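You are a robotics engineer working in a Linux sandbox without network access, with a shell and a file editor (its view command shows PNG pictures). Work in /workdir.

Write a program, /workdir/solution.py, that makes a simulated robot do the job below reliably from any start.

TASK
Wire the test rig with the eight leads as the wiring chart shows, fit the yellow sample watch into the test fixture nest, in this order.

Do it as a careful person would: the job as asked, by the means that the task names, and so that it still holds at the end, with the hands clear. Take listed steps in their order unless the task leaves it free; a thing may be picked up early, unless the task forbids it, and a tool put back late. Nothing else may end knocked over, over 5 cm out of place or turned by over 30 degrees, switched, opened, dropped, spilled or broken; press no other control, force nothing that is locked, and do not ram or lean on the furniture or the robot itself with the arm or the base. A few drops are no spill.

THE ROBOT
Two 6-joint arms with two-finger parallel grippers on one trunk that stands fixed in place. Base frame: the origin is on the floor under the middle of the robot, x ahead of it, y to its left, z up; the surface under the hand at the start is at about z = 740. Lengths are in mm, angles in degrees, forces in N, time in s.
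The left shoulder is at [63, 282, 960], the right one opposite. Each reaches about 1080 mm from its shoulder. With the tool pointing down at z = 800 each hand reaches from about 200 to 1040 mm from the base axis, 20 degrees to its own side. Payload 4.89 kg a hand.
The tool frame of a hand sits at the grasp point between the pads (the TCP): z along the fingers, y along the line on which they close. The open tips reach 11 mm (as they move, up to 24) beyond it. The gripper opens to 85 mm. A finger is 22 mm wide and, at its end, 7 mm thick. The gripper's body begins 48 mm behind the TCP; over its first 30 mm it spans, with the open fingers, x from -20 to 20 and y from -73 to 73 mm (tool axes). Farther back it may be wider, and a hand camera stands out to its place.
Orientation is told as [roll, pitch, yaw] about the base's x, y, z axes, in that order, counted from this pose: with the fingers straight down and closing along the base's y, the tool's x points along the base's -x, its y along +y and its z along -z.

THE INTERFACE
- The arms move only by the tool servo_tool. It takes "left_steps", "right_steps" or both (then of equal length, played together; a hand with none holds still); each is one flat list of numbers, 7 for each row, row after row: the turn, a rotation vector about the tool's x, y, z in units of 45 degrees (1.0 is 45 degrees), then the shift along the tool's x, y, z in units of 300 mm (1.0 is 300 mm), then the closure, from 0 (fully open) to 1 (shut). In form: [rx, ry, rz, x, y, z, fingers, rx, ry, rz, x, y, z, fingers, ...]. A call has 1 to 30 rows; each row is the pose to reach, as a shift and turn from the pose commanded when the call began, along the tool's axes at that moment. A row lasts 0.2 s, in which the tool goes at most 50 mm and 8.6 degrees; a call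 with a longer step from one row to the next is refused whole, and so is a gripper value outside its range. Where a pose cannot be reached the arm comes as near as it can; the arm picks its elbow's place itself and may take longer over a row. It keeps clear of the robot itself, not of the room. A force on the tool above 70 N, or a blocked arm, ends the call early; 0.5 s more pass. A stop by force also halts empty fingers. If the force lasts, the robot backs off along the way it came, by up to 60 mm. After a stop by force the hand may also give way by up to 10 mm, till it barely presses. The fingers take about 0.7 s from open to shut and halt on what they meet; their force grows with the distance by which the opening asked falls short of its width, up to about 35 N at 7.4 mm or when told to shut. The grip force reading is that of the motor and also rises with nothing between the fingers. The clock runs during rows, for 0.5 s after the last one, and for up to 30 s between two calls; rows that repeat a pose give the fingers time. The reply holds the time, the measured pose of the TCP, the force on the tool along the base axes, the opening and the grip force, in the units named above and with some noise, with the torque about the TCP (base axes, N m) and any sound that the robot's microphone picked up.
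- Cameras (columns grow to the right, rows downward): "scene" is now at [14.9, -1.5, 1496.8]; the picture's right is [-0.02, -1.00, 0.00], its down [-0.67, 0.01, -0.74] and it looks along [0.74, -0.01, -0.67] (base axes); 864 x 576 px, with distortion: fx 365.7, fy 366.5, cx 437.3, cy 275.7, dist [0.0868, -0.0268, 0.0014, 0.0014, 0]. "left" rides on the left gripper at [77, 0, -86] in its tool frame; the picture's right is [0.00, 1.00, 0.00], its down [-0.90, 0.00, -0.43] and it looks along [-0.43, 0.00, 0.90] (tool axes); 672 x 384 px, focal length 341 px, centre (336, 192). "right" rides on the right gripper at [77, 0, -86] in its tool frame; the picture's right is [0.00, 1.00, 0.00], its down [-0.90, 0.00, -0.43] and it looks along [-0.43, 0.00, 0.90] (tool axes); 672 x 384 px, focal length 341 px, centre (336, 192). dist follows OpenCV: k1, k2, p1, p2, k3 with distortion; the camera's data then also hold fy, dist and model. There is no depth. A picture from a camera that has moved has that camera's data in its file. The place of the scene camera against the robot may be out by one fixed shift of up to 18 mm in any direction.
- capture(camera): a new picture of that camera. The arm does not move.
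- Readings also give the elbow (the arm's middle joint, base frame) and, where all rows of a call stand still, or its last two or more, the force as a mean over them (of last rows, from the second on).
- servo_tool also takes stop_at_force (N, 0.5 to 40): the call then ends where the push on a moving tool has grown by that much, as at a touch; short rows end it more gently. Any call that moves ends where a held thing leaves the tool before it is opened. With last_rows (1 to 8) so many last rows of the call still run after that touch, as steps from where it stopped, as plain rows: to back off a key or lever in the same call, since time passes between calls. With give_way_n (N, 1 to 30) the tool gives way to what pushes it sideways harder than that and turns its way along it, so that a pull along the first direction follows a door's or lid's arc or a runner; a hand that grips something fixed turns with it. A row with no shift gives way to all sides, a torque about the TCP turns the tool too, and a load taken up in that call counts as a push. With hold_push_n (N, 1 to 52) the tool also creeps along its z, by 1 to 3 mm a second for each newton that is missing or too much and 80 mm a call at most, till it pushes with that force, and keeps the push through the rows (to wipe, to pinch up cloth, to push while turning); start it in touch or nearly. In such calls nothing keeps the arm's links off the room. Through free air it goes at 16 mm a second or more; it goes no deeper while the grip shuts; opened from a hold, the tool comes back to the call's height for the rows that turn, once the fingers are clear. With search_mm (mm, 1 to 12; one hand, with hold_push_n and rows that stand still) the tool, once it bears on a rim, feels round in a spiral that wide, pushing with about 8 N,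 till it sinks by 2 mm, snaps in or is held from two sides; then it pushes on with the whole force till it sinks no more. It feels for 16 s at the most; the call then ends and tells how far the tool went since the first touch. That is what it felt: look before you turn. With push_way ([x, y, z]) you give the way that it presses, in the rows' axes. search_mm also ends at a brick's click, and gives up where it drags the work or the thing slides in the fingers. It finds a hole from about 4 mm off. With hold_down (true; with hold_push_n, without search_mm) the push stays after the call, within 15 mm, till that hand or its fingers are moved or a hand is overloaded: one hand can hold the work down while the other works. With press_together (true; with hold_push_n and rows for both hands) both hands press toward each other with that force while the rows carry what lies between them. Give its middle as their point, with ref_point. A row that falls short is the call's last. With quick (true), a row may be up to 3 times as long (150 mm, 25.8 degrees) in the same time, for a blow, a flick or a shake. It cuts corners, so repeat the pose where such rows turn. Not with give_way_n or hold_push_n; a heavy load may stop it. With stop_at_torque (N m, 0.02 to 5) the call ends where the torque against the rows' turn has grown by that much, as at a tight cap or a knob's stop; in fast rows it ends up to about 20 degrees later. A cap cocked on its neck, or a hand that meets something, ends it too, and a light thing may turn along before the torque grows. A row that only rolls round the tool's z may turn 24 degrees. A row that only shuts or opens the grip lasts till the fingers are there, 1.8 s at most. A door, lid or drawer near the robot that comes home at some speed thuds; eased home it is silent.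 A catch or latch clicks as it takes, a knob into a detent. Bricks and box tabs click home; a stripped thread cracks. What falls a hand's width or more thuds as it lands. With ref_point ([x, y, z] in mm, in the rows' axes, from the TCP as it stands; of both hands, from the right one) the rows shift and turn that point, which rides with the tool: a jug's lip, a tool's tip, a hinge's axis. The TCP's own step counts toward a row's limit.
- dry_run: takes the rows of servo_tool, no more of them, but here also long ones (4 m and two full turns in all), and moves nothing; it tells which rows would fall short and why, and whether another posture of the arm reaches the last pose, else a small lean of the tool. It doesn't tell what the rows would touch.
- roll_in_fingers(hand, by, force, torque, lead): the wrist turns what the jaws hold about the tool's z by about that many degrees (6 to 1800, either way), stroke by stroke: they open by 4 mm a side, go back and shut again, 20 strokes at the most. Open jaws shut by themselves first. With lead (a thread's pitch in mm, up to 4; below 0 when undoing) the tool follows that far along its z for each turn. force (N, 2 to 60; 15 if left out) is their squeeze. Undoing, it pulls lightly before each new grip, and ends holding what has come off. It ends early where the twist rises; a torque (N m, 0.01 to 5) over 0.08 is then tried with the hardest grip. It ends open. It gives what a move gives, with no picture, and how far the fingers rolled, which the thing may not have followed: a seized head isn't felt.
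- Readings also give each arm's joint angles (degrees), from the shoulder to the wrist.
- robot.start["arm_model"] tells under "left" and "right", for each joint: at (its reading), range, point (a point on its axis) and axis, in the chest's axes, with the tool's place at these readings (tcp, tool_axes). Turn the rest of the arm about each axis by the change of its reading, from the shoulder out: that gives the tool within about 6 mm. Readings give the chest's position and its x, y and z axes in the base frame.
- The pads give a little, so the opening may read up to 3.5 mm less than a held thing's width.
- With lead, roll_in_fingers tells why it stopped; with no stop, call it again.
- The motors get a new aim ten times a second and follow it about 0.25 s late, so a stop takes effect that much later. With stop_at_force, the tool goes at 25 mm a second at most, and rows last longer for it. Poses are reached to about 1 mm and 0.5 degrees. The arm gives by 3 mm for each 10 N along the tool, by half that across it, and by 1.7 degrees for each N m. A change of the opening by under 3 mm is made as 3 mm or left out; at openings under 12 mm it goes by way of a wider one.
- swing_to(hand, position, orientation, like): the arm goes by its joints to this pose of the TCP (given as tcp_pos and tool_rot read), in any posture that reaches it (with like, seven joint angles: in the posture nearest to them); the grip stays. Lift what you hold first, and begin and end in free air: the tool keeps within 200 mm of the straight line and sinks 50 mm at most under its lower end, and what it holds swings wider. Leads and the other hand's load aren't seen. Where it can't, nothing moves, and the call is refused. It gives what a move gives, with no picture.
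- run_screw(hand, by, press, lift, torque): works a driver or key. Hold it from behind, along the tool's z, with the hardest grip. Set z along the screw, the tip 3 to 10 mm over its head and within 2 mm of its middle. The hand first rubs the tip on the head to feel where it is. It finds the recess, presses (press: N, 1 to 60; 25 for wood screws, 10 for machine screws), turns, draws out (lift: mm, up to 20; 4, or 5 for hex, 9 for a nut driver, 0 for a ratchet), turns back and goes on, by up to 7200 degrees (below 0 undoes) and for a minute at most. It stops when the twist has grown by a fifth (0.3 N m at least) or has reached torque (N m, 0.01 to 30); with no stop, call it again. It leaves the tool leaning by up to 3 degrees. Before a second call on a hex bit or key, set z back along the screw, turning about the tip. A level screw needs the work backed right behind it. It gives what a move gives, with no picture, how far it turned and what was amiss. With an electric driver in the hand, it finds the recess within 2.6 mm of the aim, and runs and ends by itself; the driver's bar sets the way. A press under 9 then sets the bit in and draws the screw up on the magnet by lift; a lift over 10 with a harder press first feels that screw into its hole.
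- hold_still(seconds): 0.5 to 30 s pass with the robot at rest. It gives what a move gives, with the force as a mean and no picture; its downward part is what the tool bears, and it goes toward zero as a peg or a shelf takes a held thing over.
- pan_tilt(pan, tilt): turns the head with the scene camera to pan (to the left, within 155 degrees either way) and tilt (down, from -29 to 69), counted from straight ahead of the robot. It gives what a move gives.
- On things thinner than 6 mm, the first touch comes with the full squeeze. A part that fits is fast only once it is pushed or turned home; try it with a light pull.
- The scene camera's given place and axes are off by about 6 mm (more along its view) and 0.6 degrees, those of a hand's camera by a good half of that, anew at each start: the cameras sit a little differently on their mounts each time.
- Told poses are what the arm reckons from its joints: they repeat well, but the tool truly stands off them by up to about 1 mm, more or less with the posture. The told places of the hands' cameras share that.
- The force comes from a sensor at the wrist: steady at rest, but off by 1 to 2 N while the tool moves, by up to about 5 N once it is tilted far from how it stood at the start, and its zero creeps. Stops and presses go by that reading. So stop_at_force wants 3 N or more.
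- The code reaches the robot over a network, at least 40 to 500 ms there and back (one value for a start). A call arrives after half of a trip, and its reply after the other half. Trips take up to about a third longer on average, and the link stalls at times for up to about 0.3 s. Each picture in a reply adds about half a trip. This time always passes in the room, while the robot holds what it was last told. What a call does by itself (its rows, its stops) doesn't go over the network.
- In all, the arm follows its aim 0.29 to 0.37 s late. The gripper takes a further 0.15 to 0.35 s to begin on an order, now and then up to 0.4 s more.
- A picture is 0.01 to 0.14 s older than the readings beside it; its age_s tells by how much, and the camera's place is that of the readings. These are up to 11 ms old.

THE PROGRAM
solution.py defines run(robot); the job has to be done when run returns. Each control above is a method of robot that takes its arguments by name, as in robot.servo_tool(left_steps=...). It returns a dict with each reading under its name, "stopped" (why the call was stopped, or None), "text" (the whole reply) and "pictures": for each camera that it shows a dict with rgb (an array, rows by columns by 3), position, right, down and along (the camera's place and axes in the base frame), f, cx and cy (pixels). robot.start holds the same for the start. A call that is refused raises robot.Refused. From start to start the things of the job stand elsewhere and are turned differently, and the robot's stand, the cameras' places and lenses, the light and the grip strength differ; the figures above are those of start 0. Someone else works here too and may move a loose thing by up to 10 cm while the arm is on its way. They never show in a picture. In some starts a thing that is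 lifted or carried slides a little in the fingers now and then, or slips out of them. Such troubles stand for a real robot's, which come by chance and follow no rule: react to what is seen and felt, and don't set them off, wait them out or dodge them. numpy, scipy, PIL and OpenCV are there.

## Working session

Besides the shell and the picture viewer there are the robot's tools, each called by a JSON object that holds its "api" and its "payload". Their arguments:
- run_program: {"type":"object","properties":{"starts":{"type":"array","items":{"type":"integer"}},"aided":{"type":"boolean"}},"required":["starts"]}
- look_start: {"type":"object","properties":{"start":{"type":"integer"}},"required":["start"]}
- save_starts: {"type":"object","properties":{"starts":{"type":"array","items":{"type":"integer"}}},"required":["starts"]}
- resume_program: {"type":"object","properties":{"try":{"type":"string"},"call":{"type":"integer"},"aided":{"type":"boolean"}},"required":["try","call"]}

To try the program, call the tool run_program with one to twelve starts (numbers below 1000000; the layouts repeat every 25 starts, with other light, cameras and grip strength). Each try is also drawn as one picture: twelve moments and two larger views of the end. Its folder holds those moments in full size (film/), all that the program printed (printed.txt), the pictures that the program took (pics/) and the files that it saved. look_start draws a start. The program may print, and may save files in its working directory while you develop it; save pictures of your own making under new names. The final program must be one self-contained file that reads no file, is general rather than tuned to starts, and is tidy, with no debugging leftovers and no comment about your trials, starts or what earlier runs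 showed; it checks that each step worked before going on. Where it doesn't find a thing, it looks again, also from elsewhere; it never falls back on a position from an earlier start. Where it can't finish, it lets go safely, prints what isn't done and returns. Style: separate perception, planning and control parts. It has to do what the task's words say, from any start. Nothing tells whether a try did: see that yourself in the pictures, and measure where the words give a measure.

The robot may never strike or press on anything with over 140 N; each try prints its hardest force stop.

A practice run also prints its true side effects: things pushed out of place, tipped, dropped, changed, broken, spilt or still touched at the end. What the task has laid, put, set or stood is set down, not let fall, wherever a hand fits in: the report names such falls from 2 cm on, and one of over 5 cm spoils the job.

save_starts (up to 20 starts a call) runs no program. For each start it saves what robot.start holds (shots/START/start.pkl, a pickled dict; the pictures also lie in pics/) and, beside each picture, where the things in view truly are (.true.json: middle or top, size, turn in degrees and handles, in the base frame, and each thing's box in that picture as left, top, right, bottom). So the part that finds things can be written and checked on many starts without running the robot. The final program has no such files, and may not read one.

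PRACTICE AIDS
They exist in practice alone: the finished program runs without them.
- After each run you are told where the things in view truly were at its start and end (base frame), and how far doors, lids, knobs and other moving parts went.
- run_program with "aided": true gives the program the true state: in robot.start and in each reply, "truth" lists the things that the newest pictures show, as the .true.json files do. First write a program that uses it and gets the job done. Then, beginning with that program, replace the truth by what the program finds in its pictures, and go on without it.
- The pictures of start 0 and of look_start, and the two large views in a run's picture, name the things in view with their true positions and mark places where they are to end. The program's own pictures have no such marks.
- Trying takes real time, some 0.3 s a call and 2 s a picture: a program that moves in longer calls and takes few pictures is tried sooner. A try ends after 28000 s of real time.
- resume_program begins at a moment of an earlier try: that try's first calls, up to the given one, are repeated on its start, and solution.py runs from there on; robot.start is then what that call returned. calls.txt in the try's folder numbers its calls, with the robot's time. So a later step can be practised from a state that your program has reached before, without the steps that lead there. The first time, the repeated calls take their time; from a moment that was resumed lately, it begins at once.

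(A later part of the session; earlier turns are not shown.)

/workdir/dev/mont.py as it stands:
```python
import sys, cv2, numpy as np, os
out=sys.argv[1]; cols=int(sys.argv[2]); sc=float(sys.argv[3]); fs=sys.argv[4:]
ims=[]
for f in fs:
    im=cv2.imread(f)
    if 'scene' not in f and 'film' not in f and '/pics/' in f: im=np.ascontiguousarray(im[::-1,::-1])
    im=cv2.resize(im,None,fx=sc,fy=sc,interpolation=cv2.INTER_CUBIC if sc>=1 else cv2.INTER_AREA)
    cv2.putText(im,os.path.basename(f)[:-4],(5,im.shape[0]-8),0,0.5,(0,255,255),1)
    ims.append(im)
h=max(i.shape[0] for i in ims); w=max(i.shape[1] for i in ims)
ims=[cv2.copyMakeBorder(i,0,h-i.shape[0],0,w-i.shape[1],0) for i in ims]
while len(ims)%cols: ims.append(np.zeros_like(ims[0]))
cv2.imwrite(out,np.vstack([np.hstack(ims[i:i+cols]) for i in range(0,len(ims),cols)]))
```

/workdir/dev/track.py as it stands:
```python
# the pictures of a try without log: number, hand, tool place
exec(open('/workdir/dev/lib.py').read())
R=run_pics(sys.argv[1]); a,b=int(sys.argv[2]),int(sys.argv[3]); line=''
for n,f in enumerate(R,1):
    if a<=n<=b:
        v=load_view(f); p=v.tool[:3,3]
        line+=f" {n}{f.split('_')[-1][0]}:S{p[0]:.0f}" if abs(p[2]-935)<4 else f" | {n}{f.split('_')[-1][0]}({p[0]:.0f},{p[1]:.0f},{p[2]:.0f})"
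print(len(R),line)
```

```bash
cd /workdir && cat src/50_work.py
```

```text
# ---------------------------------------------------------------------------
# Control: handling plugs and the watch
# ---------------------------------------------------------------------------

@dataclass
class Held:
    """What the fingers hold: its name, its pose in the tool frame, its width and, for a plug, its colour."""
    name: str
    pose: np.ndarray
    width: float
    colour: str = None


class Worker:
    """A calibrated arm and the things that it can do on the bench."""

    CALIBRATION = (  # place in the rig's frame, heading, lean and bank of the left hand
        (-100, 280, 70, 0, 35, 0), (-110, 160, 90, -40, 50, -20), (-60, 130, 110, -30, 50, 25),
        (-80, 140, 70, -60, 0, 25), (-80, 160, 60, 0, 0, -25), (-80, 120, 90, 60, 0, 0), (-110, 120, 90, 50, 50, 0),
    )
    SURVEY_LINE = (0.0, 130.0, 260.0, 390.0, 520.0)
    SURVEYS = ((-188.0, 0.0), (-240.0, 65.0), (-140.0, -65.0))
    POKES = ((0.0, 0.0), (0.0, 1.8), (0.0, -1.8), (1.6, 0.0), (-1.6, 0.0), (0.0, 3.6), (0.0, -3.6))
    ROCKS = (0.0, 0.0, 3.0, 6.0, 0.0, -3.0, -6.0, 0.0)
    WATCH_VIEWS = (  # headings and leans to choose from for each of two looks
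        ((0.0, -25.0, 25.0), (0.0, 10.0, 20.0, 30.0)), ((40.0, 25.0, -40.0, 0.0), (30.0, 40.0, 50.0)))
    NEST_TRIES = ((0.0, 0.0), (2.0, 0.0), (-2.0, 0.0), (0.0, 1.5), (0.0, -1.5), (4.0, 0.0), (-4.0, 0.0))

    def __init__(self, arm, rig, bench):
        self.arm, self.bench = arm, bench
        self.rig, arm.mount = self.calibrated(rig)
        self.room = Room(arm.reach, self.rig, bench)
        self.held, self.grasp = None, None
        np.save(arm.side + "_cal.npy", np.array([self.rig, arm.mount]))  # log

    def calibrated(self, rig):
        """The rig's frame and the camera's mount, from looks at the sockets."""
        arm, views = self.arm, []
        for aside in (0.0, 60.0, -40.0):
            for x, y, z, heading, lean, bank in self.CALIBRATION:
                axes = tool_axes(heading * arm.outward, lean, bank * arm.outward)
                arm.move(rig @ frame([x, (y + aside) * arm.outward, z], axes), opening=FULL_OPENING)
                views.append(arm.look())
            fitted = calibrate(views, rig)
            if fitted is not None:
                return fitted
        raise Trouble(f"the {arm.side} camera could not be matched to the sockets")

    def picture(self):
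        return Colours(self.arm.look(), self.rig)

    def survey(self, again):
        """Pictures of this arm's half of the bench and of the rig's front; from other places when looking again."""
        ahead, aside = self.SURVEYS[again % len(self.SURVEYS)]
        poses = [self.rig @ frame([ahead, (y + aside) * self.arm.outward, 165.0], FINGERS_DOWN)
                 for y in self.SURVEY_LINE]
        poses = [pose for pose in poses if self.arm.reach.allows(pose)]
        if abs(poses[-1][1, 3] - self.arm.aim[1, 3]) < abs(poses[0][1, 3] - self.arm.aim[1, 3]):
            poses.reverse()
        pictures = []
        for pose in poses:
            self.arm.cross_to(pose, FULL_OPENING)
            pictures.append(self.picture())
        return pictures

    def rise(self, opening):
        """Open the fingers, draw them off along their length and go up, shedding a cord that clings to them."""
        arm = self.arm
        arm.move(opening=opening)
        self.held = None
        low = arm.aim
        for roll in (0.0, 40.0, -40.0):
            clear = arm.reach.nearest(low, low @ frame(-32.0 * Z, turn(Z, roll)))
            if not arm.move(clear, arm.raised(clear), step=25.0, guard=10.0):
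                return
            arm.move(low @ frame(-8.0 * Z), step=25.0, guard=20.0, loaded=True)
        raise Trouble(f"the {arm.side} hand is caught in a cord")

    # Plugs

    def examine(self, plug, socket):
        """Look at a plug from right above; return it as now seen, with the picture."""
        for _ in range(3):
            grasp = plan_grasp(self.room, plug, socket)
            first = plug.heading + (grasp.twist if grasp else 0.0)
            headings = (first, first + 12.0, first - 12.0, first + 180.0, 0.0)
            pose = next(self.room.viewpoints(plug.place, headings, (0.0, 12.0, 25.0), 165.0, 11.0), None)
            if pose is None:
                raise Trouble(f"there is no view of the {plug.colour} plug")
            self.arm.cross_to(pose, LOOK_OPENING)
            picture = self.picture()
            found = (find_plugs(picture, self.rig, plug.colour, plug.place, 30.0)
                     or find_plugs(picture, self.rig, plug.colour, plug.place, 130.0))
            if not found:
                break
            seen = min(found, key=lambda other: np.linalg.norm(other.place - plug.place))
            log(" seen", seen.place, round(seen.heading), round(seen.likeness, 2), "moved", seen.place - plug.place)
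            if np.linalg.norm(seen.place - plug.place) < 22.0 and abs(wrap(seen.heading - plug.heading)) < 40.0:
                return seen, picture
            plug = seen
        raise Trouble(f"the {plug.colour} plug is not where it was")

    def take(self, plug, grasp, first_picture):
        """Grip and lift a plug."""
        arm = self.arm
        hover = shifted(grasp.tool(plug.pose), 40.0 * Z)
        arm.travel(shifted(hover, max(arm.aim[2, 3] - hover[2, 3], 0.0) * Z), hover, opening=grasp.opening, pause=1)
        fitted = refit_plug([first_picture, self.picture()], plug)
        if fitted is None:
            raise Trouble(f"the {plug.colour} plug has moved")
        bench_height = self.room.bench_height(fitted.place)
        height = fitted.place[2] - PLUG_RADIUS - bench_height
        flat = height < 1.8 and abs(fitted.pose[2, 0]) < 0.07
        log(" fit", fitted.place - plug.place, "height", round(height, 1), "pitch", round(np.degrees(fitted.pose[2, 0]), 1), round(fitted.likeness, 2))
        pose = frame(fitted.place - height * Z, turn(Z, fitted.heading)) if flat else fitted.pose
        tool = grasp.tool(pose)
        if not arm.reach.allows(tool, 3.0):
            raise Trouble(f"the {plug.colour} plug lies out of reach")
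        arm.settle(shifted(tool, 18.0 * Z))
        contact, touched = arm.touch_down(shifted(tool, -2.4 * Z * (flat and not grasp.shallow)))
        tips = lowest_tip(contact, grasp.opening) - bench_height
        log(" down", touched, "tips", round(tips, 1), arm.pose[:3, 3] - tool[:3, 3])
        if touched and tips > height + 5.5:
            raise Trouble(f"the fingers came down on something beside the {plug.colour} plug")
        if flat and touched and tips < 1.6:
            pose = shifted(pose, tips * Z)
        self.grip(replace(plug, pose=pose))
        self.carry(shifted(arm.aim, 20.0 * Z))

    def grip(self, plug):
        self.arm.move(opening=0.0)
        log(" width", self.arm.opening, self.arm.load)
        if abs(self.arm.opening - 2 * PLUG_RADIUS) > 1.2:
            raise Trouble(f"the fingers did not close on the {plug.colour} plug")
        self.held = Held(f"the {plug.colour} plug", grip_of(self.arm.pose, plug.pose), self.arm.opening, plug.colour)

    def carry(self, *goals, guard=9.0):
        """Move with a thing in hand, gently, since it may be caught in a cord."""
        self.arm.travel(*goals, guard=guard)
        self.check_hold()

    def check_hold(self):
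        if abs(self.arm.opening - self.held.width) > 2.0:
            raise Trouble(f"{self.held.name} has slipped")

    def slacken(self):
        """Give way to a cord that pulls at the hand."""
        arm = self.arm
        if np.linalg.norm(arm.load) > 3.0:
            goal = arm.reach.nearest(arm.aim, shifted(arm.aim, 40.0 * unit(arm.load)))
            if self.room.fits(goal, arm.opening, 8.0) and goal[2, 3] > BENCH_HEIGHT + 45.0:
                arm.move(goal, guard=15.0, loaded=True)

    def hoist(self, other, draw):
        """Draw the held plug's lead so far out from under what lies on it, and lift it till it hangs free.

        The other plug comes off the bench at the given place.
        """
        arm = self.arm
        start, plug = arm.aim, arm.aim @ self.held.pose
        self.bench.forget_lead(self.held.colour)
        ahead = unit(plug[:3, 0] * [1, 1, 0])
        apart = other - plug[:3, 3]
        aside = draw * ahead if np.linalg.norm(apart) < 150.0 else 0.15 * apart
        top = shifted(start, apart + 0.5 * HANG_OFFSET * ahead + (LEAD_HANG + 75.0) * Z)
        out = shifted(start, aside + 130.0 * Z)
        ways = [[shifted(start, 0.4 * aside + 25.0 * Z), out, top]]
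        ways += [[shifted(out, by), shifted(top, by)] for by in ([-70.0, 90.0, 0.0], [-70.0, -90.0, 0.0])]
        for way in ways:
            if not arm.move(*(arm.reach.nearest(start, pose) for pose in way), guard=7.0):
                return self.check_hold()
            self.slacken()
        raise Trouble(f"the {self.held.colour} lead is caught")

    def pay_out(self, way):
        """Take a hanging lead to the start of a way, and lay it out along it."""
        self.arm.travel(way[0], step=20.0, pause=3)
        self.carry(*way[1:])

    def lay_out(self, socket):
        """Lay a hanging lead's loose plug on a free spot, and bring the held one before a socket."""
        colour = self.held.colour
        plan = plan_tail(self.room, colour, socket, self.held.pose)
        if plan is None:
            raise Trouble(f"there is no room for the loose end of the {colour} lead")
        log(" tail to", plan[1][:3, 3], round(heading_of(plan[1][:3, 0])), round(plan[2], 2))
        self.pay_out(plan[0])

    def berth(self):
        """Lay a hanging lead out of the way."""
        colour = self.held.colour
        way = plan_berth(self.room, colour, self.held.pose)
        if way is None:
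            raise Trouble(f"there is no room for the {colour} lead")
        log(" berth", (way[-1] @ self.held.pose)[:3, 3], round(heading_of((way[-1] @ self.held.pose)[:3, 0])))
        self.bench.note_berth(colour)
        self.pay_out([*way[:-1], shifted(way[-1], 16.0 * Z)])
        self.set_down_plug(way[-1])

    def move_tail(self):
        """Lay the held plug of a begun lead where it can be taken better."""
        colour, arm = self.held.colour, self.arm
        socket = next(socket for socket in CHART[colour] if socket in self.bench.gaps)
        for tail, _ in Floor(self.rig, self.bench, colour).tails(socket):
            tool = tail @ inverse(self.held.pose)
            if arm.reach.allows(shifted(tool, LIFT * Z)) and self.room.allows(tool, 30.0, 8.0):
                self.carry(shifted(arm.aim, 35.0 * Z), shifted(tool, LIFT * Z), shifted(tool, 16.0 * Z))
                return self.set_down_plug(tool)
        raise Trouble(f"there is no better place for the {colour} plug")

    def set_down_plug(self, tool):
        self.arm.touch_down(shifted(tool, -1.0 * Z), 4.0)
        self.rise(26.0)

    def bring(self, socket):
        """Bring the second plug of a lead before its socket, high enough for the bow to come down from above."""
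        arm, goal = self.arm, before_socket(self.rig, socket, self.held.pose)
        anchor = apply(self.rig, socket_place(partner_of(socket)) - 60.0 * X)
        slack = shifted(arm.aim, 35.0 * unit((anchor - arm.aim[:3, 3]) * [1, 1, 0]) + 45.0 * Z)
        height = np.interp(abs(span_from(socket)), [220.0, 260.0], [70.0, 15.0])
        self.carry(arm.reach.nearest(arm.aim, slack), shifted(goal, height * Z), goal)

    def gap(self):
        """How far the held plug's shoulder is from the rig's front."""
        return -apply(inverse(self.rig) @ self.arm.pose, self.held.pose[:3, 3])[0] - PLUG_HALF

    def line_up(self, socket):
        """Hold the plug before its socket, and allow for how it has slid or pitched in the fingers."""
        held = self.held
        self.carry(at_socket(self.rig, socket, held.pose, PIN[held.colour] + 19.0))
        slide, pitch = held_plug(self.picture(), held.colour, held.pose) or (0.0, 0.0)
        grip = plan_level(self.room, socket, held.pose, slide, pitch)
        if grip is None:
            raise Trouble(f"{held.name} sits badly in the fingers")
        held.pose = grip

    def find_hole(self, socket):
        """Poke till the pin enters the socket; return by how much that is off its expected place, or None."""
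        arm, grip, pin = self.arm, self.held.pose, PIN[self.held.colour]
        for offset in self.POKES:
            outside = at_socket(self.rig, socket, grip, pin + 3.5, *offset)
            arm.settle(outside, step=6.0)
            arm.move(at_socket(self.rig, socket, grip, pin - 6.5, *offset), step=2.5, pause=1, loaded=True)
            log(" poke", offset, "depth", round(pin - self.gap(), 1), "load", arm.load, "off", (arm.pose - arm.aim)[1:3, 3])
            if self.gap() < pin - 2.1:
                return offset
            arm.move(outside, step=6.0)
        return None

    def push_home(self, socket, offset):
        """Push, and rock a pin that binds; tell whether the plug snapped in."""
        for rock in self.ROCKS:
            goal = at_socket(self.rig, socket, self.held.pose, np.clip(self.gap() - 10.0, -9.0, -4.0), *offset, rock)
            if self.arm.reach.allows(goal, 1.5):
                self.arm.move(goal, step=2.5, pause=1, loaded=True)
                log(" push", rock, "gap", round(self.gap(), 1), "load", self.arm.load, "off", (self.arm.pose - self.arm.aim)[1:3, 3])
                if "snap" in self.arm.heard:
                    return True
        return False

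    def draw_out(self, socket):
        """Pull the held plug out of its socket."""
        self.arm.move(at_socket(self.rig, socket, self.held.pose, PIN[self.held.colour] + 14.0), step=3.0, pause=1)
        log(" drawn", self.arm.opening)
        self.check_hold()

    def insert(self, socket):
        """Push the held plug home and let go of it."""
        self.carry(at_socket(self.rig, socket, self.held.pose, PIN[self.held.colour] + 16.0, up=14.0))
        for _ in range(2):
            self.line_up(socket)
            offset = self.find_hole(socket)
            if offset is not None and self.push_home(socket, offset):
                self.bench.note_home(socket)
                self.arm.move(self.arm.pose, step=4.0)
                return self.rise(24.0)
            self.draw_out(socket)
        raise Trouble(f"{self.held.name} does not go home in {socket}")

    def unplug(self, socket):
        """Grip a plug in its socket and pull it out."""
        arm, gap = self.arm, self.bench.note_empty(socket)
        plug = Plug(LEAD_OF[socket], self.rig @ frame(socket_place(socket) - (PLUG_HALF + max(gap, 0.0)) * X), 1.0)
        grasp = plan_grasp(self.room, plug, socket)
        if grasp is None or not grasp.direct:
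            raise Trouble(f"there is no grasp of the plug in {socket}")
        tool = grasp.tool(plug.pose)
        arm.cross_to(shifted(tool, 30.0 * Z), grasp.opening)
        arm.settle(shifted(tool, 18.0 * Z))
        if arm.touch_down(tool)[0][2, 3] > tool[2, 3] + 4.0:
            raise Trouble(f"the fingers find no room beside the plug in {socket}")
        self.grip(plug)
        self.draw_out(socket)
        self.carry(before_socket(self.rig, socket, self.held.pose))

    def run_errand(self, plug, socket, choosy):
        """Take a plug into its socket, or else move it or its lead to a better place."""
        self.grasp = None
        begun = len(self.bench.open_sockets(plug.colour)) == 1
        others = [other.place for other in self.bench.loose if other.colour == plug.colour and other is not plug]
        plug, picture = self.examine(plug, socket)
        clutter = Clutter(picture, plug)
        grasp = plan_grasp(self.room, plug, socket, clutter)
        log(" grasp", grasp, clutter.under_own_cord, clutter.crossings)
        if grasp is None or choosy and grasp.cost > 12.0:
            raise Trouble(f"there is no good grasp of the {plug.colour} plug")
        self.grasp = grasp
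        self.take(plug, grasp, picture)
        if not begun:
            self.hoist(others[0] if others else plug.place, 100.0 if self.bench.is_overlaid(plug.colour) else 40.0)
        if not grasp.direct:
            return self.move_tail() if begun else self.berth()
        self.bring(socket) if begun else self.lay_out(socket)
        self.insert(socket)

    def reseat(self, socket):
        """Take out a plug that is not home, and push it in again."""
        self.unplug(socket)
        self.insert(socket)

    def rework(self, socket):
        """Free a lead's loose end by its plugged one, and plug that in again."""
        front = apply(self.rig, socket_place(socket) + [-200.0, 0.0, PLUG_RADIUS - SOCKET_HEIGHT])
        tails = [plug.place for plug in self.bench.loose if plug.colour == LEAD_OF[socket]]
        self.unplug(socket)
        self.hoist(np.minimum(tails[0], [front[0], np.inf, np.inf]) if tails else front, 0.0)
        self.lay_out(socket)
        self.insert(socket)

    def put_down(self):
        """Lay the held plug on the bench after a step that failed."""
        arm = self.arm
        self.slacken()
        if arm.aim[2, 3] > BENCH_HEIGHT + LEAD_HANG:
            with suppress(Trouble):
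                return self.berth()
        here = apply(inverse(self.rig) @ arm.aim, self.held.pose[:3, 3])
        inward = (np.clip(here[0], -235.0, -75.0) - here[0]) * X
        arm.move(arm.reach.nearest(arm.aim, shifted(arm.aim, inward)), guard=12.0)
        tool = arm.reach.nearest(arm.aim, shifted(arm.aim, (PLUG_RADIUS - SOCKET_HEIGHT - here[2]) * Z))
        if arm.aim[2, 3] > tool[2, 3] + 20.0:
            arm.move(shifted(tool, 20.0 * Z), guard=12.0)
        self.set_down_plug(tool)

    def let_go(self):
        """Get the hand empty and up after a step that failed."""
        for _ in range(3):
            with suppress(Trouble):
                if self.held is not None and self.arm.holds():
                    self.put_down() if self.held.colour else self.set_down_watch()
                elif self.arm.aim[2, 3] < self.arm.SAFE_HEIGHT - 1.0:
                    self.rise(max(self.arm.opening + 8.0, 22.0))
                self.held = None
                return
        raise Trouble(f"the {self.arm.side} hand cannot get clear")

    # The watch

    def examine_watch(self, watch, again):
        """Look at the watch from two directions, other ones when looking again; return its pose or None."""
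        pictures, sightings = [], []
        for headings, leans in self.WATCH_VIEWS:
            pose = next(self.room.viewpoints(watch[:3, 3], np.roll(headings, again), leans, 175.0, 12.0), None)
            if pose is None:
                return None
            self.arm.cross_to(pose, LOOK_OPENING)
            pictures.append(self.picture())
            sightings.append(find_watch(pictures[-1], self.rig))
            if sightings[-1] is None:
                return None
            watch = sightings[0]
        watch = place_watch(pictures, sightings)
        log(" watch at", None if watch is None else (apply(inverse(self.rig), watch[:3, 3]), round(heading_of(watch[:3, 0]))))
        return watch

    def take_watch(self, tool, grip):
        arm = self.arm
        arm.cross_to(shifted(tool, 35.0 * Z), WATCH_OPENING)
        arm.settle(shifted(tool, 16.0 * Z))
        contact, _ = arm.touch_down(tool, 4.0)
        log(" watch down", (contact - tool)[:3, 3])
        if contact[2, 3] > tool[2, 3] + 4.0:
            raise Trouble("the fingers came down on something beside the watch")
        arm.move(opening=WATCH_BASE[1] - 11.0, pause=4)
        log(" watch width", arm.opening, arm.load)
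        if abs(arm.opening - WATCH_BASE[1]) > 2.0:
            raise Trouble("the fingers did not close on the watch")
        self.held = Held("the watch", grip_of(arm.pose, tool @ grip), arm.opening)
        self.carry(shifted(arm.aim, 18.0 * Z))

    def move_watch(self, watch):
        """Take the watch to its nest, or as far as the bench before it; return where it should be now."""
        arm, nested, halfway = self.arm, self.rig @ NESTED, self.rig @ BEFORE_NEST
        direct = plan_watch(self.room, watch, nested)
        plan = direct or plan_watch(self.room, watch, halfway)
        if plan is None:
            raise Trouble("the watch cannot be taken where it lies")
        self.take_watch(*plan)
        over = shifted(nested @ inverse(self.held.pose), 25.0 * Z)
        front = shifted(halfway @ inverse(self.held.pose), 18.0 * Z)
        if not direct or np.linalg.norm((over - arm.aim)[:3, 3]) > 60.0:
            self.carry(shifted(arm.aim, min(front[0, 3] - arm.aim[0, 3], 0.0) * X))
            self.carry(front, guard=None)
            if not direct:
                self.set_down_watch()
                return halfway
            self.carry(shifted(over, -65.0 * X), guard=None)
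        self.carry(over)
        self.nest_watch()
        return nested

    def nest_watch(self):
        """Feel the held watch down between the corners of the nest, and let go of it."""
        slide = held_watch(self.picture(), self.held.pose)
        if slide is not None and np.linalg.norm(slide) > 3.0:
            self.held.pose = self.held.pose @ frame(slide)
        arm, nested = self.arm, self.rig @ NESTED @ inverse(self.held.pose)
        for offset in (*self.NEST_TRIES, (0.0, 0.0)):
            goal = shifted(nested, [*offset, 0.0])
            arm.settle(shifted(goal, 9.5 * Z), step=8.0)
            contact, _ = arm.touch_down(shifted(goal, -4.0 * Z), 4.0)
            log(" watch set", offset, (contact - goal)[:3, 3])
            if contact[2, 3] < goal[2, 3] + 2.5:
                break
            arm.move(shifted(arm.aim, 4.0 * Z), step=8.0)
        arm.move(contact, step=2.0, loaded=True)
        self.rise(WATCH_OPENING)

    def set_down_watch(self):
        """Stand the held watch on the bench, clear of the rig; it may hang lower than it was taken."""
        arm = self.arm
        place = (arm.aim @ self.held.pose)[:3, 3]
        start, way = arm.aim, (self.room.bench_height(place) + WATCH_HEIGHT - place[2]) * Z
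        if way[2] < -40.0:
            way = (self.rig @ BEFORE_NEST)[:3, 3] - place
            legs = (8.0 * Z, way * [1, 1, 0] + 8.0 * Z, way + 30.0 * Z)
            arm.travel(*(shifted(start, leg) for leg in legs), guard=12.0)
        arm.touch_down(shifted(start, way - 3.0 * Z), 4.0)
        self.rise(WATCH_OPENING)
```

```bash
cd /workdir && cat src/25_bench.py src/33_order.py src/32_floor.py
```

```text
# ---------------------------------------------------------------------------
# Perception: the state of the bench
# ---------------------------------------------------------------------------

class Bench:
    """What is known so far of the leads, the sockets and the watch."""

    def __init__(self):
        self.loose = []
        self.gaps = {}
        self.snapped = set()
        self.setbacks = []
        self.berthed = {}
        self.watch = None
        self.cover = {colour: np.zeros(bench_cells(np.eye(4), 0.0).shape[:2], bool) for colour in CHART}

    def open_sockets(self, colour):
        return [socket for socket in CHART[colour] if socket not in self.gaps]

    def short_sockets(self):
        return [socket for socket, gap in self.gaps.items() if gap > HOME_GAP]

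    def wired(self):
        return len(self.gaps) == len(SOCKETS) and not self.short_sockets()

    def setbacks_at(self, plug):
        """For each time that this plug could not be taken where it lies: where along it that was tried, or None."""
        return [along for other, along in self.setbacks
                if other.colour == plug.colour and np.linalg.norm(other.place - plug.place) < 15.0]

    def plugs(self, colour):
        """The loose plugs of a lead that are still worth trying."""
        return [plug for plug in self.loose if plug.colour == colour and len(self.setbacks_at(plug)) < 3]

    def distance_to(self, colours):
        """A map of the distance to the nearest lead of some colours."""
        free = ~np.any([np.zeros_like(self.cover["red"]), *(self.cover[colour] for colour in colours)], 0)
        return 2.0 * np.minimum(cv2.distanceTransform(free.astype(np.uint8), cv2.DIST_L2, 3), 500.0)

    def handedness(self, plug, rig):
        """From +1 where the cord's set would have this plug in the left one of its sockets to -1 for the right one."""
        others = [other for other in self.loose if other.colour == plug.colour and other is not plug]
        cord = bench_cells(rig, 0.0)[self.cover[plug.colour]]
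        cord = cord[np.linalg.norm(cord - plug.place, axis=-1) < CORD_LENGTH]
        if not others or not len(cord):
            return 0.0
        bulge = np.cross(cord.mean(0) - plug.place, unit(others[0].place - plug.place))[2]
        return float(np.clip(bulge / 15.0, -1.0, 1.0))

    def is_overlaid(self, colour):
        """Whether a wired cord touches this lead."""
        wired = [other for other in CHART if not self.open_sockets(other)]
        return bool(np.any(self.distance_to(wired)[self.cover[colour]] < 5.0))

    def note_home(self, socket):
        self.gaps[socket] = 0.0
        self.snapped.add(socket)

    def note_empty(self, socket):
        """Forget the plug in a socket; return the gap that it had."""
        self.snapped.discard(socket)
        return self.gaps.pop(socket, None)

    def note_berth(self, colour):
        """Count a lead's move out of the way, and rank it above all others."""
        count = self.berthed.get(colour, (0, 0))[0]
        self.berthed[colour] = (count + 1, 1 + sum(count for count, _ in self.berthed.values()))

    def forget_plug(self, plug):
        self.loose = [other for other in self.loose if other is not plug]

    def forget_lead(self, colour):
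        self.loose = [plug for plug in self.loose if plug.colour != colour]
        self.cover[colour][:] = False

    def update(self, pictures, rig):
        sightings = (find_watch(picture, rig) for picture in pictures)
        self.watch = next((pose for pose in sightings if pose is not None), self.watch)
        self.update_sockets(pictures, rig)
        self.update_plugs(pictures, rig)
        self.update_cover(pictures, rig)

    def update_cover(self, pictures, rig):
        cells = bench_cells(rig, CORD_RADIUS)
        nearness = [np.where(picture.view.sees(cells), np.linalg.norm(cells - picture.view.eye, axis=-1), np.inf)
                    for picture in pictures]
        for index, picture in enumerate(pictures):
            best = (np.argmin(nearness, 0) == index) & np.isfinite(nearness[index])
            for colour, cover in self.cover.items():
                cover[best] = picture.shows(colour, cells)[0][best] > 0.5
        for colour, cover in self.cover.items():
            if self.watch is not None and colour in ("black", "yellow"):
                cover &= np.linalg.norm((cells - self.watch[:3, 3])[..., :2], axis=-1) > 48.0
            labels = ndimage.label(ndimage.binary_dilation(cover, iterations=2))[0]
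            for index, box in enumerate(ndimage.find_objects(labels)):
                if np.hypot(*labels[box].shape) < 26:
                    cover[labels == index + 1] = False

    def update_sockets(self, pictures, rig):
        for socket, colour in LEAD_OF.items():
            near = [picture for picture in pictures
                    if abs((inverse(rig) @ picture.view.camera)[1, 3] - SOCKETS[socket]) < 75.0]
            if not near:
                continue
            if any(see_socket(picture.view, rig, socket, 3.0) is not None for picture in near):
                self.note_empty(socket)
                continue
            gap = seating(near, rig, colour, socket)
            if gap is not None and (socket not in self.snapped or gap > 2 * HOME_GAP):
                self.gaps[socket] = gap

    def update_plugs(self, pictures, rig):
        unseen = [plug for plug in self.loose
                  if not any(picture.view.sees(apply(plug.pose, flat_points([-45, 45], [-20, 20]))).all()
                             for picture in pictures)]
        self.loose = []
        for colour in CHART:
            missing = len(self.open_sockets(colour))
            found = [plug for picture in pictures if missing for plug in find_plugs(picture, rig, colour)]
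            found += [replace(plug, likeness=min(plug.likeness, 0.85)) for plug in unseen if plug.colour == colour]
            if self.watch is not None:
                found = [plug for plug in found
                         if plug.likeness > 0.9 or np.linalg.norm((plug.place - self.watch[:3, 3])[:2]) > 45.0]
            self.loose += distinct(found)[:missing]


# ---------------------------------------------------------------------------
# Planning: which lead comes next
# ---------------------------------------------------------------------------

@dataclass
class Errand:
    """An arm taking a plug to a socket or, without one, moving the plug's lead out of the way."""
    side: str
    plug: Plug
    socket: str
    cost: float


def obstacles(bench, rig, waiting):
    """For each waiting lead the others that lie on it, and those that its bow would bury or that bar its sockets."""
    places = {colour: apply(inverse(rig), [plug.place for plug in bench.plugs(colour)]) for colour in waiting}
    distances = {colour: bench.distance_to([colour]) for colour in waiting}
    layers = {colour: (bench.berthed.get(colour, (0, 0))[1], places[colour][:, 0].max()) for colour in waiting}
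    above, before = ({colour: set() for colour in waiting} for _ in range(2))
    for colour, other in itertools.permutations(waiting, 2):
        nearest = min(on_map(distances[one], places[two]).min() for one, two in ((colour, other), (other, colour)))
        if layers[other] > layers[colour] and nearest < 25.0:
            above[colour].add(other)
        margins = outside_bow(colour, places[other])
        fronts = np.array([socket_place(socket) - 8.0 * X for socket in CHART[colour]])
        if margins.min() < 12.0 or margins.max() < 35.0 or on_map(distances[other], fronts).min() < 16.0:
            before[colour].add(other)
    return above, before


def can_all_be_wired(needs, moved):
    left = set(needs)
    while ready := {colour for colour in left if not (needs[colour] - moved) & left}:
        left -= ready
    return not left


def next_leads(bench, rig, waiting):
    """The leads that can be wired now without burying another, and else the one to move out of the way first."""
    above, before = obstacles(bench, rig, waiting)
    settled = {colour for colour, (count, _) in bench.berthed.items() if count >= 2}
    above = {colour: above[colour] - set(bench.berthed) for colour in waiting}
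    needs = {colour: above[colour] | (before[colour] - settled) for colour in waiting}
    log("needs", {c[:3]: (sorted(o[:3] for o in above[c]), sorted(o[:3] for o in before[c])) for c in waiting})
    ready = [colour for colour in waiting if not needs[colour]]
    if ready:
        return ready, None
    movable = sorted(set(waiting) - settled, key=lambda colour: (colour in bench.berthed, len(above[colour]), colour))
    choices = (moved for count in range(1, len(movable) + 1) for moved in itertools.combinations(movable, count))
    colour = next(moved for moved in choices if can_all_be_wired(needs, set(moved)))[0]
    while above[colour]:
        colour = min(above[colour])
    return [], colour


def errands(bench, rooms, colour, wiring):
    """All ways to take a loose plug of a lead, into a socket or just to move it."""
    sockets = bench.open_sockets(colour) if wiring else [None]
    for plug, socket, (side, room) in itertools.product(bench.plugs(colour), sockets, rooms.items()):
        grasp = plan_grasp(room, plug, socket)
        if grasp is None:
            continue
        others = bench.distance_to(set(CHART) - {colour})
        cost = grasp.cost + 4.0 * len(bench.setbacks_at(plug)) + 2.0 * (plug.likeness < 0.8)
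        cost += 4.0 * ramp(on_map(others, apply(inverse(room.rig), plug.place)), 24.0, 6.0)
        if socket is None:
            cost += 0.004 * abs(plug.place[1] - room.reach.shoulder[1])
        elif not room.reach.allows(frame(apply(room.rig, socket_place(socket)), tool_axes(0.0, 22.0))):
            cost += 8.0
        elif len(sockets) == 2 and grasp.direct:
            plan = plan_tail(room, colour, socket, grip_of(grasp.tool(plug.pose), plug.pose))
            cost += plan[2] if plan else 20.0
            cost += 2.0 + 2.0 * bench.handedness(plug, room.rig) * np.sign(span_from(socket))
        yield Errand(side, plug, socket, cost)


def next_errand(bench, rooms, active, colours):
    """What to do next with the leads of some colours, or None. A lead that has been begun is finished first."""
    def best(leads, wiring):
        ways = [way for colour in leads for way in errands(bench, rooms, colour, wiring)]
        return min(ways, key=lambda way: way.cost + 0.5 * (way.side != active), default=None)

    begun = [colour for colour in colours if len(bench.open_sockets(colour)) == 1]
    waiting = [colour for colour in colours if len(bench.open_sockets(colour)) == 2 and bench.plugs(colour)]
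    if begun or not waiting:
        return best(begun, True)
    ready, in_the_way = next_leads(bench, rooms[active].rig, waiting)
    return best(ready, True) or best([in_the_way] if in_the_way else [], False) or best(waiting, True)


# ---------------------------------------------------------------------------
# Planning: where to lay a lead
# ---------------------------------------------------------------------------

def partner_of(socket):
    return next(other for other in CHART[LEAD_OF[socket]] if other != socket)


def span_from(socket):
    """How far to the left of a socket the other one of its lead is."""
    return SOCKETS[partner_of(socket)] - SOCKETS[socket]


def outside_bow(colour, points):
    """How far some points in the rig's frame lie outside the bow that a lead makes once it is wired."""
    first, second = (SOCKETS[socket] for socket in CHART[colour])
    half = abs(first - second) / 2
    reach = 2 * PLUG_HALF + SLEEVE + np.sqrt(2 * (CORD_LENGTH / np.pi) ** 2 - half ** 2)
    radius = min(half, 70.0)
    aside = np.abs(points[..., 1] - (first + second) / 2) - half
    return np.hypot(np.maximum(aside + radius, 0.0), np.maximum(-points[..., 0] - reach + radius, 0.0)) - radius


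class Floor:
    """Maps in the rig's frame of what speaks against laying one lead's plugs and cord on each part of the bench."""

    def __init__(self, rig, bench, colour, for_long=False):
        self.rig, self.colour = rig, colour
        cells = bench_cells(np.eye(4), PLUG_RADIUS)
        waiting = [other for other in CHART if other != colour and bench.open_sockets(other)]
        wired = [other for other in CHART if other != colour and not bench.open_sockets(other)]
        loose = bench.distance_to(waiting)
        self.plugs = 6.0 * ramp(loose, 42.0, 0.0) ** 2 + 4.0 * ramp(bench.distance_to(wired), 38.0, 0.0) ** 2
        self.plugs += 2.0 * ramp(cells[..., 0], -220.0, -255.0) + ramp(cells[..., 0], -130.0, -80.0)
        self.cords = ramp(loose, 14.0, 0.0) * (6.0 if for_long else 1.0)
        for plug in bench.loose:
            if plug.colour != colour:
                apart = np.linalg.norm(cells - apply(inverse(rig), plug.place), axis=-1)
                self.plugs += 6.0 * ramp(apart, 55.0, 15.0)
                self.cords += ramp(apart, 35.0, 10.0) * (20.0 if for_long else 3.0)
        for plug, _ in bench.setbacks:
            if plug.colour == colour:
                self.plugs += 6.0 * ramp(np.linalg.norm(cells - apply(inverse(rig), plug.place), axis=-1), 60.0, 15.0)
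        if for_long and waiting:
            bows = np.min([outside_bow(other, cells) for other in waiting], 0)
            self.plugs += 8.0 * ramp(bows, 55.0, 0.0)
            self.cords += 2.0 * ramp(bows, 20.0, -20.0)
        barred = (cells[..., 0] < -262.0) | (cells[..., 0] > -50.0) | (np.abs(cells[..., 1]) > BENCH_HALF - 110.0)
        if bench.watch is not None:
            apart = np.linalg.norm((cells - apply(inverse(rig), bench.watch[:3, 3]))[..., :2], axis=-1)
            self.plugs += 30.0 * ramp(apart, 115.0, 70.0)
            barred |= apart < 70.0
        self.plugs[barred] = self.cords[barred] = 1000.0

    def plug_costs(self, places, ways):
        """The costs of landing plugs that point along some ways; they tend to land short."""
        return on_map(self.plugs, places[:, None] + np.arange(-45.0, 31.0, 15.0)[:, None] * ways[:, None]).mean(1)

    def cord_costs(self, starts, ends):
        shares = np.linspace(0.1, 0.9, 30)[:, None]
        return on_map(self.cords, starts[:, None] + shares * (ends - starts)[:, None]).mean(1)

    def ranked(self, places, ways, costs):
        """Poses of a plug in the base frame with their costs, the cheapest first."""
        order = np.argsort(costs)[:np.sum(costs < 30.0)]
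        for index in (*order[:400], *order[400::7]):
            pose = frame([*places[index], PLUG_RADIUS - SOCKET_HEIGHT], turn(Z, heading_of(ways[index])))
            yield self.rig @ pose, float(costs[index])

    def tails(self, socket):
        """Poses for the loose plug while the other is in a socket: cord drawn out, on the side of its own socket."""
        side = np.sign(span_from(socket))
        root = np.array([-PLUG_HALF - HANG_OFFSET, SOCKETS[socket]])
        lengths, angles = grid(np.arange(180.0, 301.0, 5.0), np.radians(np.arange(40.0, 84.0, 2.0))).reshape(-1, 2).T
        ways = np.column_stack([-np.cos(angles), side * np.sin(angles)])
        places = root + lengths[:, None] * ways
        costs = self.plug_costs(places, ways) + self.cord_costs(places, root) + ((300.0 - lengths) / 120.0) ** 2
        return self.ranked(places, ways, costs)

    def berths(self):
        """Poses for one plug of a lead that lies straight and out of the way, the other being behind it."""
        x, y, angles = grid(np.arange(-250.0, -70.0, 10.0), np.arange(-600.0, 601.0, 12.0),
                            np.radians([*range(50, 131, 8), *range(-130, -49, 8)])).reshape(-1, 3).T
        places, ways = np.column_stack([x, y]), np.column_stack([np.cos(angles), np.sin(angles)])
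        others = places - LAID_LENGTH * ways
        ends = self.plug_costs(places, ways), self.plug_costs(others, -ways)
        home = np.mean([SOCKETS[socket] for socket in CHART[self.colour]])
        costs = np.minimum(*ends) + 0.4 * np.maximum(*ends) + self.cord_costs(places, others)
        return self.ranked(places, ways, costs + 0.001 * np.abs((y + others[:, 1]) / 2 - home))


def paying_out(tail, goal, grip):
    """The tool's poses that land the plug of a hanging lead at a tail's place, and pay the cord out to a goal."""
    root = apply(goal @ grip, -HANG_OFFSET * X)
    way = unit((root - tail[:3, 3]) * [1, 1, 0])
    tip = tail[:3, 3] - 26.0 * way - PLUG_RADIUS * Z
    runs, heights = PAYING_OUT
    length = (root - tip) @ way
    poses = [shifted(goal, tip + runs[0] * way + (LEAD_HANG + 60.0) * Z - root)]
    for run in (*(run for run in runs if run < length), length):
        poses.append(shifted(goal, tip + run * way + np.interp(run, runs, heights) * Z - root))
    return poses


def plan_tail(room, colour, socket, grip):
    """The tool's way that lays a hanging lead out and ends before a socket, the loose plug's pose and the cost."""
    goal = before_socket(room.rig, socket, grip)
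    for tail, cost in Floor(room.rig, room.bench, colour).tails(socket):
        way = paying_out(tail, goal, grip)
        if all(room.reach.allows(pose) for pose in way):
            return way + [goal], tail, cost
    return None


def plan_berth(room, colour, grip):
    """The tool's way that lays a hanging lead straight and out of the way, or None."""
    for head, _ in Floor(room.rig, room.bench, colour, for_long=True).berths():
        goal = head @ inverse(grip)
        way = paying_out(head @ frame(-LAID_LENGTH * X), goal, grip)
        if all(room.reach.allows(pose) for pose in way) and room.allows(goal, 30.0, 8.0):
            return way + [goal]
    return None
```

```bash
cd /workdir && cat dev/pic.py && python3 dev/track.py 023_start24 20 62; ls runs/023_start24 | head; sed -n 1,140p runs/023_start24/calls.txt | cut -c1-200 | tail -80
```

```text
import sys,glob,subprocess
# pic.py run_start cols scale n1 n2 ... (n = index among the program's own pictures, from 1)
fs=sorted((f for f in glob.glob(f'/workdir/runs/{sys.argv[1]}/pics/*.png') if '/000_' not in f),key=lambda f:int(f.split('/')[-1].split('_')[0]))
subprocess.run(['python3','/workdir/dev/mont.py','/workdir/tmp/m.png',sys.argv[2],sys.argv[3]]+[fs[int(n)-1] for n in sys.argv[4:]])
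719  20l:S711 21l:S712 22l:S711 23l:S711 24l:S711 | 25l(722,287,821) | 26l(774,280,805) | 27l(849,221,788) 28l:S712 29l:S711 30l:S711 31l:S710 32l:S711 | 33l(722,526,821) | 34l(737,475,804) 35l:S711 36l:S711 37l:S711 38l:S711 39l:S711 40l:S711 41l:S711 42l:S711 43l:S711 44l:S711 45r:S713 46r:S712 47r:S712 48r:S713 49r:S712 50r:S660 51r:S660 52r:S660 53r:S661 54r:S661 55l:S658 56l:S658 57l:S660 58l:S660 59l:S660 60l:S712 61l:S710 62l:S712
calls.txt
film
film.png
pics
printed.txt
solution.py
61 98.6 s servo_tool
62 100.2 s servo_tool
63 117.7 s servo_tool
64 124.3 s servo_tool
65 145.7 s servo_tool
66 147.6 s servo_tool
67 149.0 s servo_tool
68 149.0 s capture
69 150.8 s servo_tool
70 152.6 s servo_tool
71 154.3 s servo_tool
72 155.3 s servo_tool
73 156.6 s servo_tool
74 160.9 s servo_tool
75 164.8 s servo_tool
76 164.9 s capture
77 167.2 s servo_tool
78 167.2 s capture
79 169.5 s servo_tool
80 169.6 s capture
81 171.8 s servo_tool
82 171.9 s capture
83 174.2 s servo_tool
84 174.2 s capture
85 185.0 s servo_tool
86 185.1 s capture
87 186.9 s servo_tool
88 186.9 s capture
89 188.2 s servo_tool
90 191.2 s servo_tool
91 192.1 s servo_tool
92 193.5 s servo_tool
93 195.0 s servo_tool
94 205.8 s servo_tool
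95 208.0 s servo_tool
96 209.5 s servo_tool
97 211.6 s servo_tool
98 212.8 s servo_tool
99 214.0 s servo_tool
100 214.9 s servo_tool
101 216.3 s servo_tool
102 220.3 s servo_tool
103 223.6 s servo_tool
104 223.7 s capture
105 226.0 s servo_tool
106 226.1 s capture
107 228.3 s servo_tool
108 228.4 s capture
109 230.7 s servo_tool
110 230.8 s capture
111 233.0 s servo_tool
112 233.1 s capture
113 240.7 s servo_tool
114 240.7 s capture
115 243.0 s servo_tool
116 243.1 s capture
117 245.3 s servo_tool
118 245.4 s capture
119 247.7 s servo_tool
120 247.7 s capture
121 250.0 s servo_tool
122 250.1 s capture
123 258.8 s servo_tool
124 261.3 s servo_tool
125 261.4 s capture
126 263.6 s servo_tool
127 263.7 s capture
128 266.0 s servo_tool
129 266.1 s capture
130 268.3 s servo_tool
131 268.4 s capture
132 270.7 s servo_tool
133 270.8 s capture
134 277.0 s servo_tool
135 277.1 s capture
136 279.3 s servo_tool
137 279.4 s capture
138 281.7 s servo_tool
139 281.8 s capture
140 284.0 s servo_tool
```

```bash
cd /workdir && python3 dev/pic.py 023_start24 2 1 32 33 34 35 36 37 38 39
```

```text
(no output)
```

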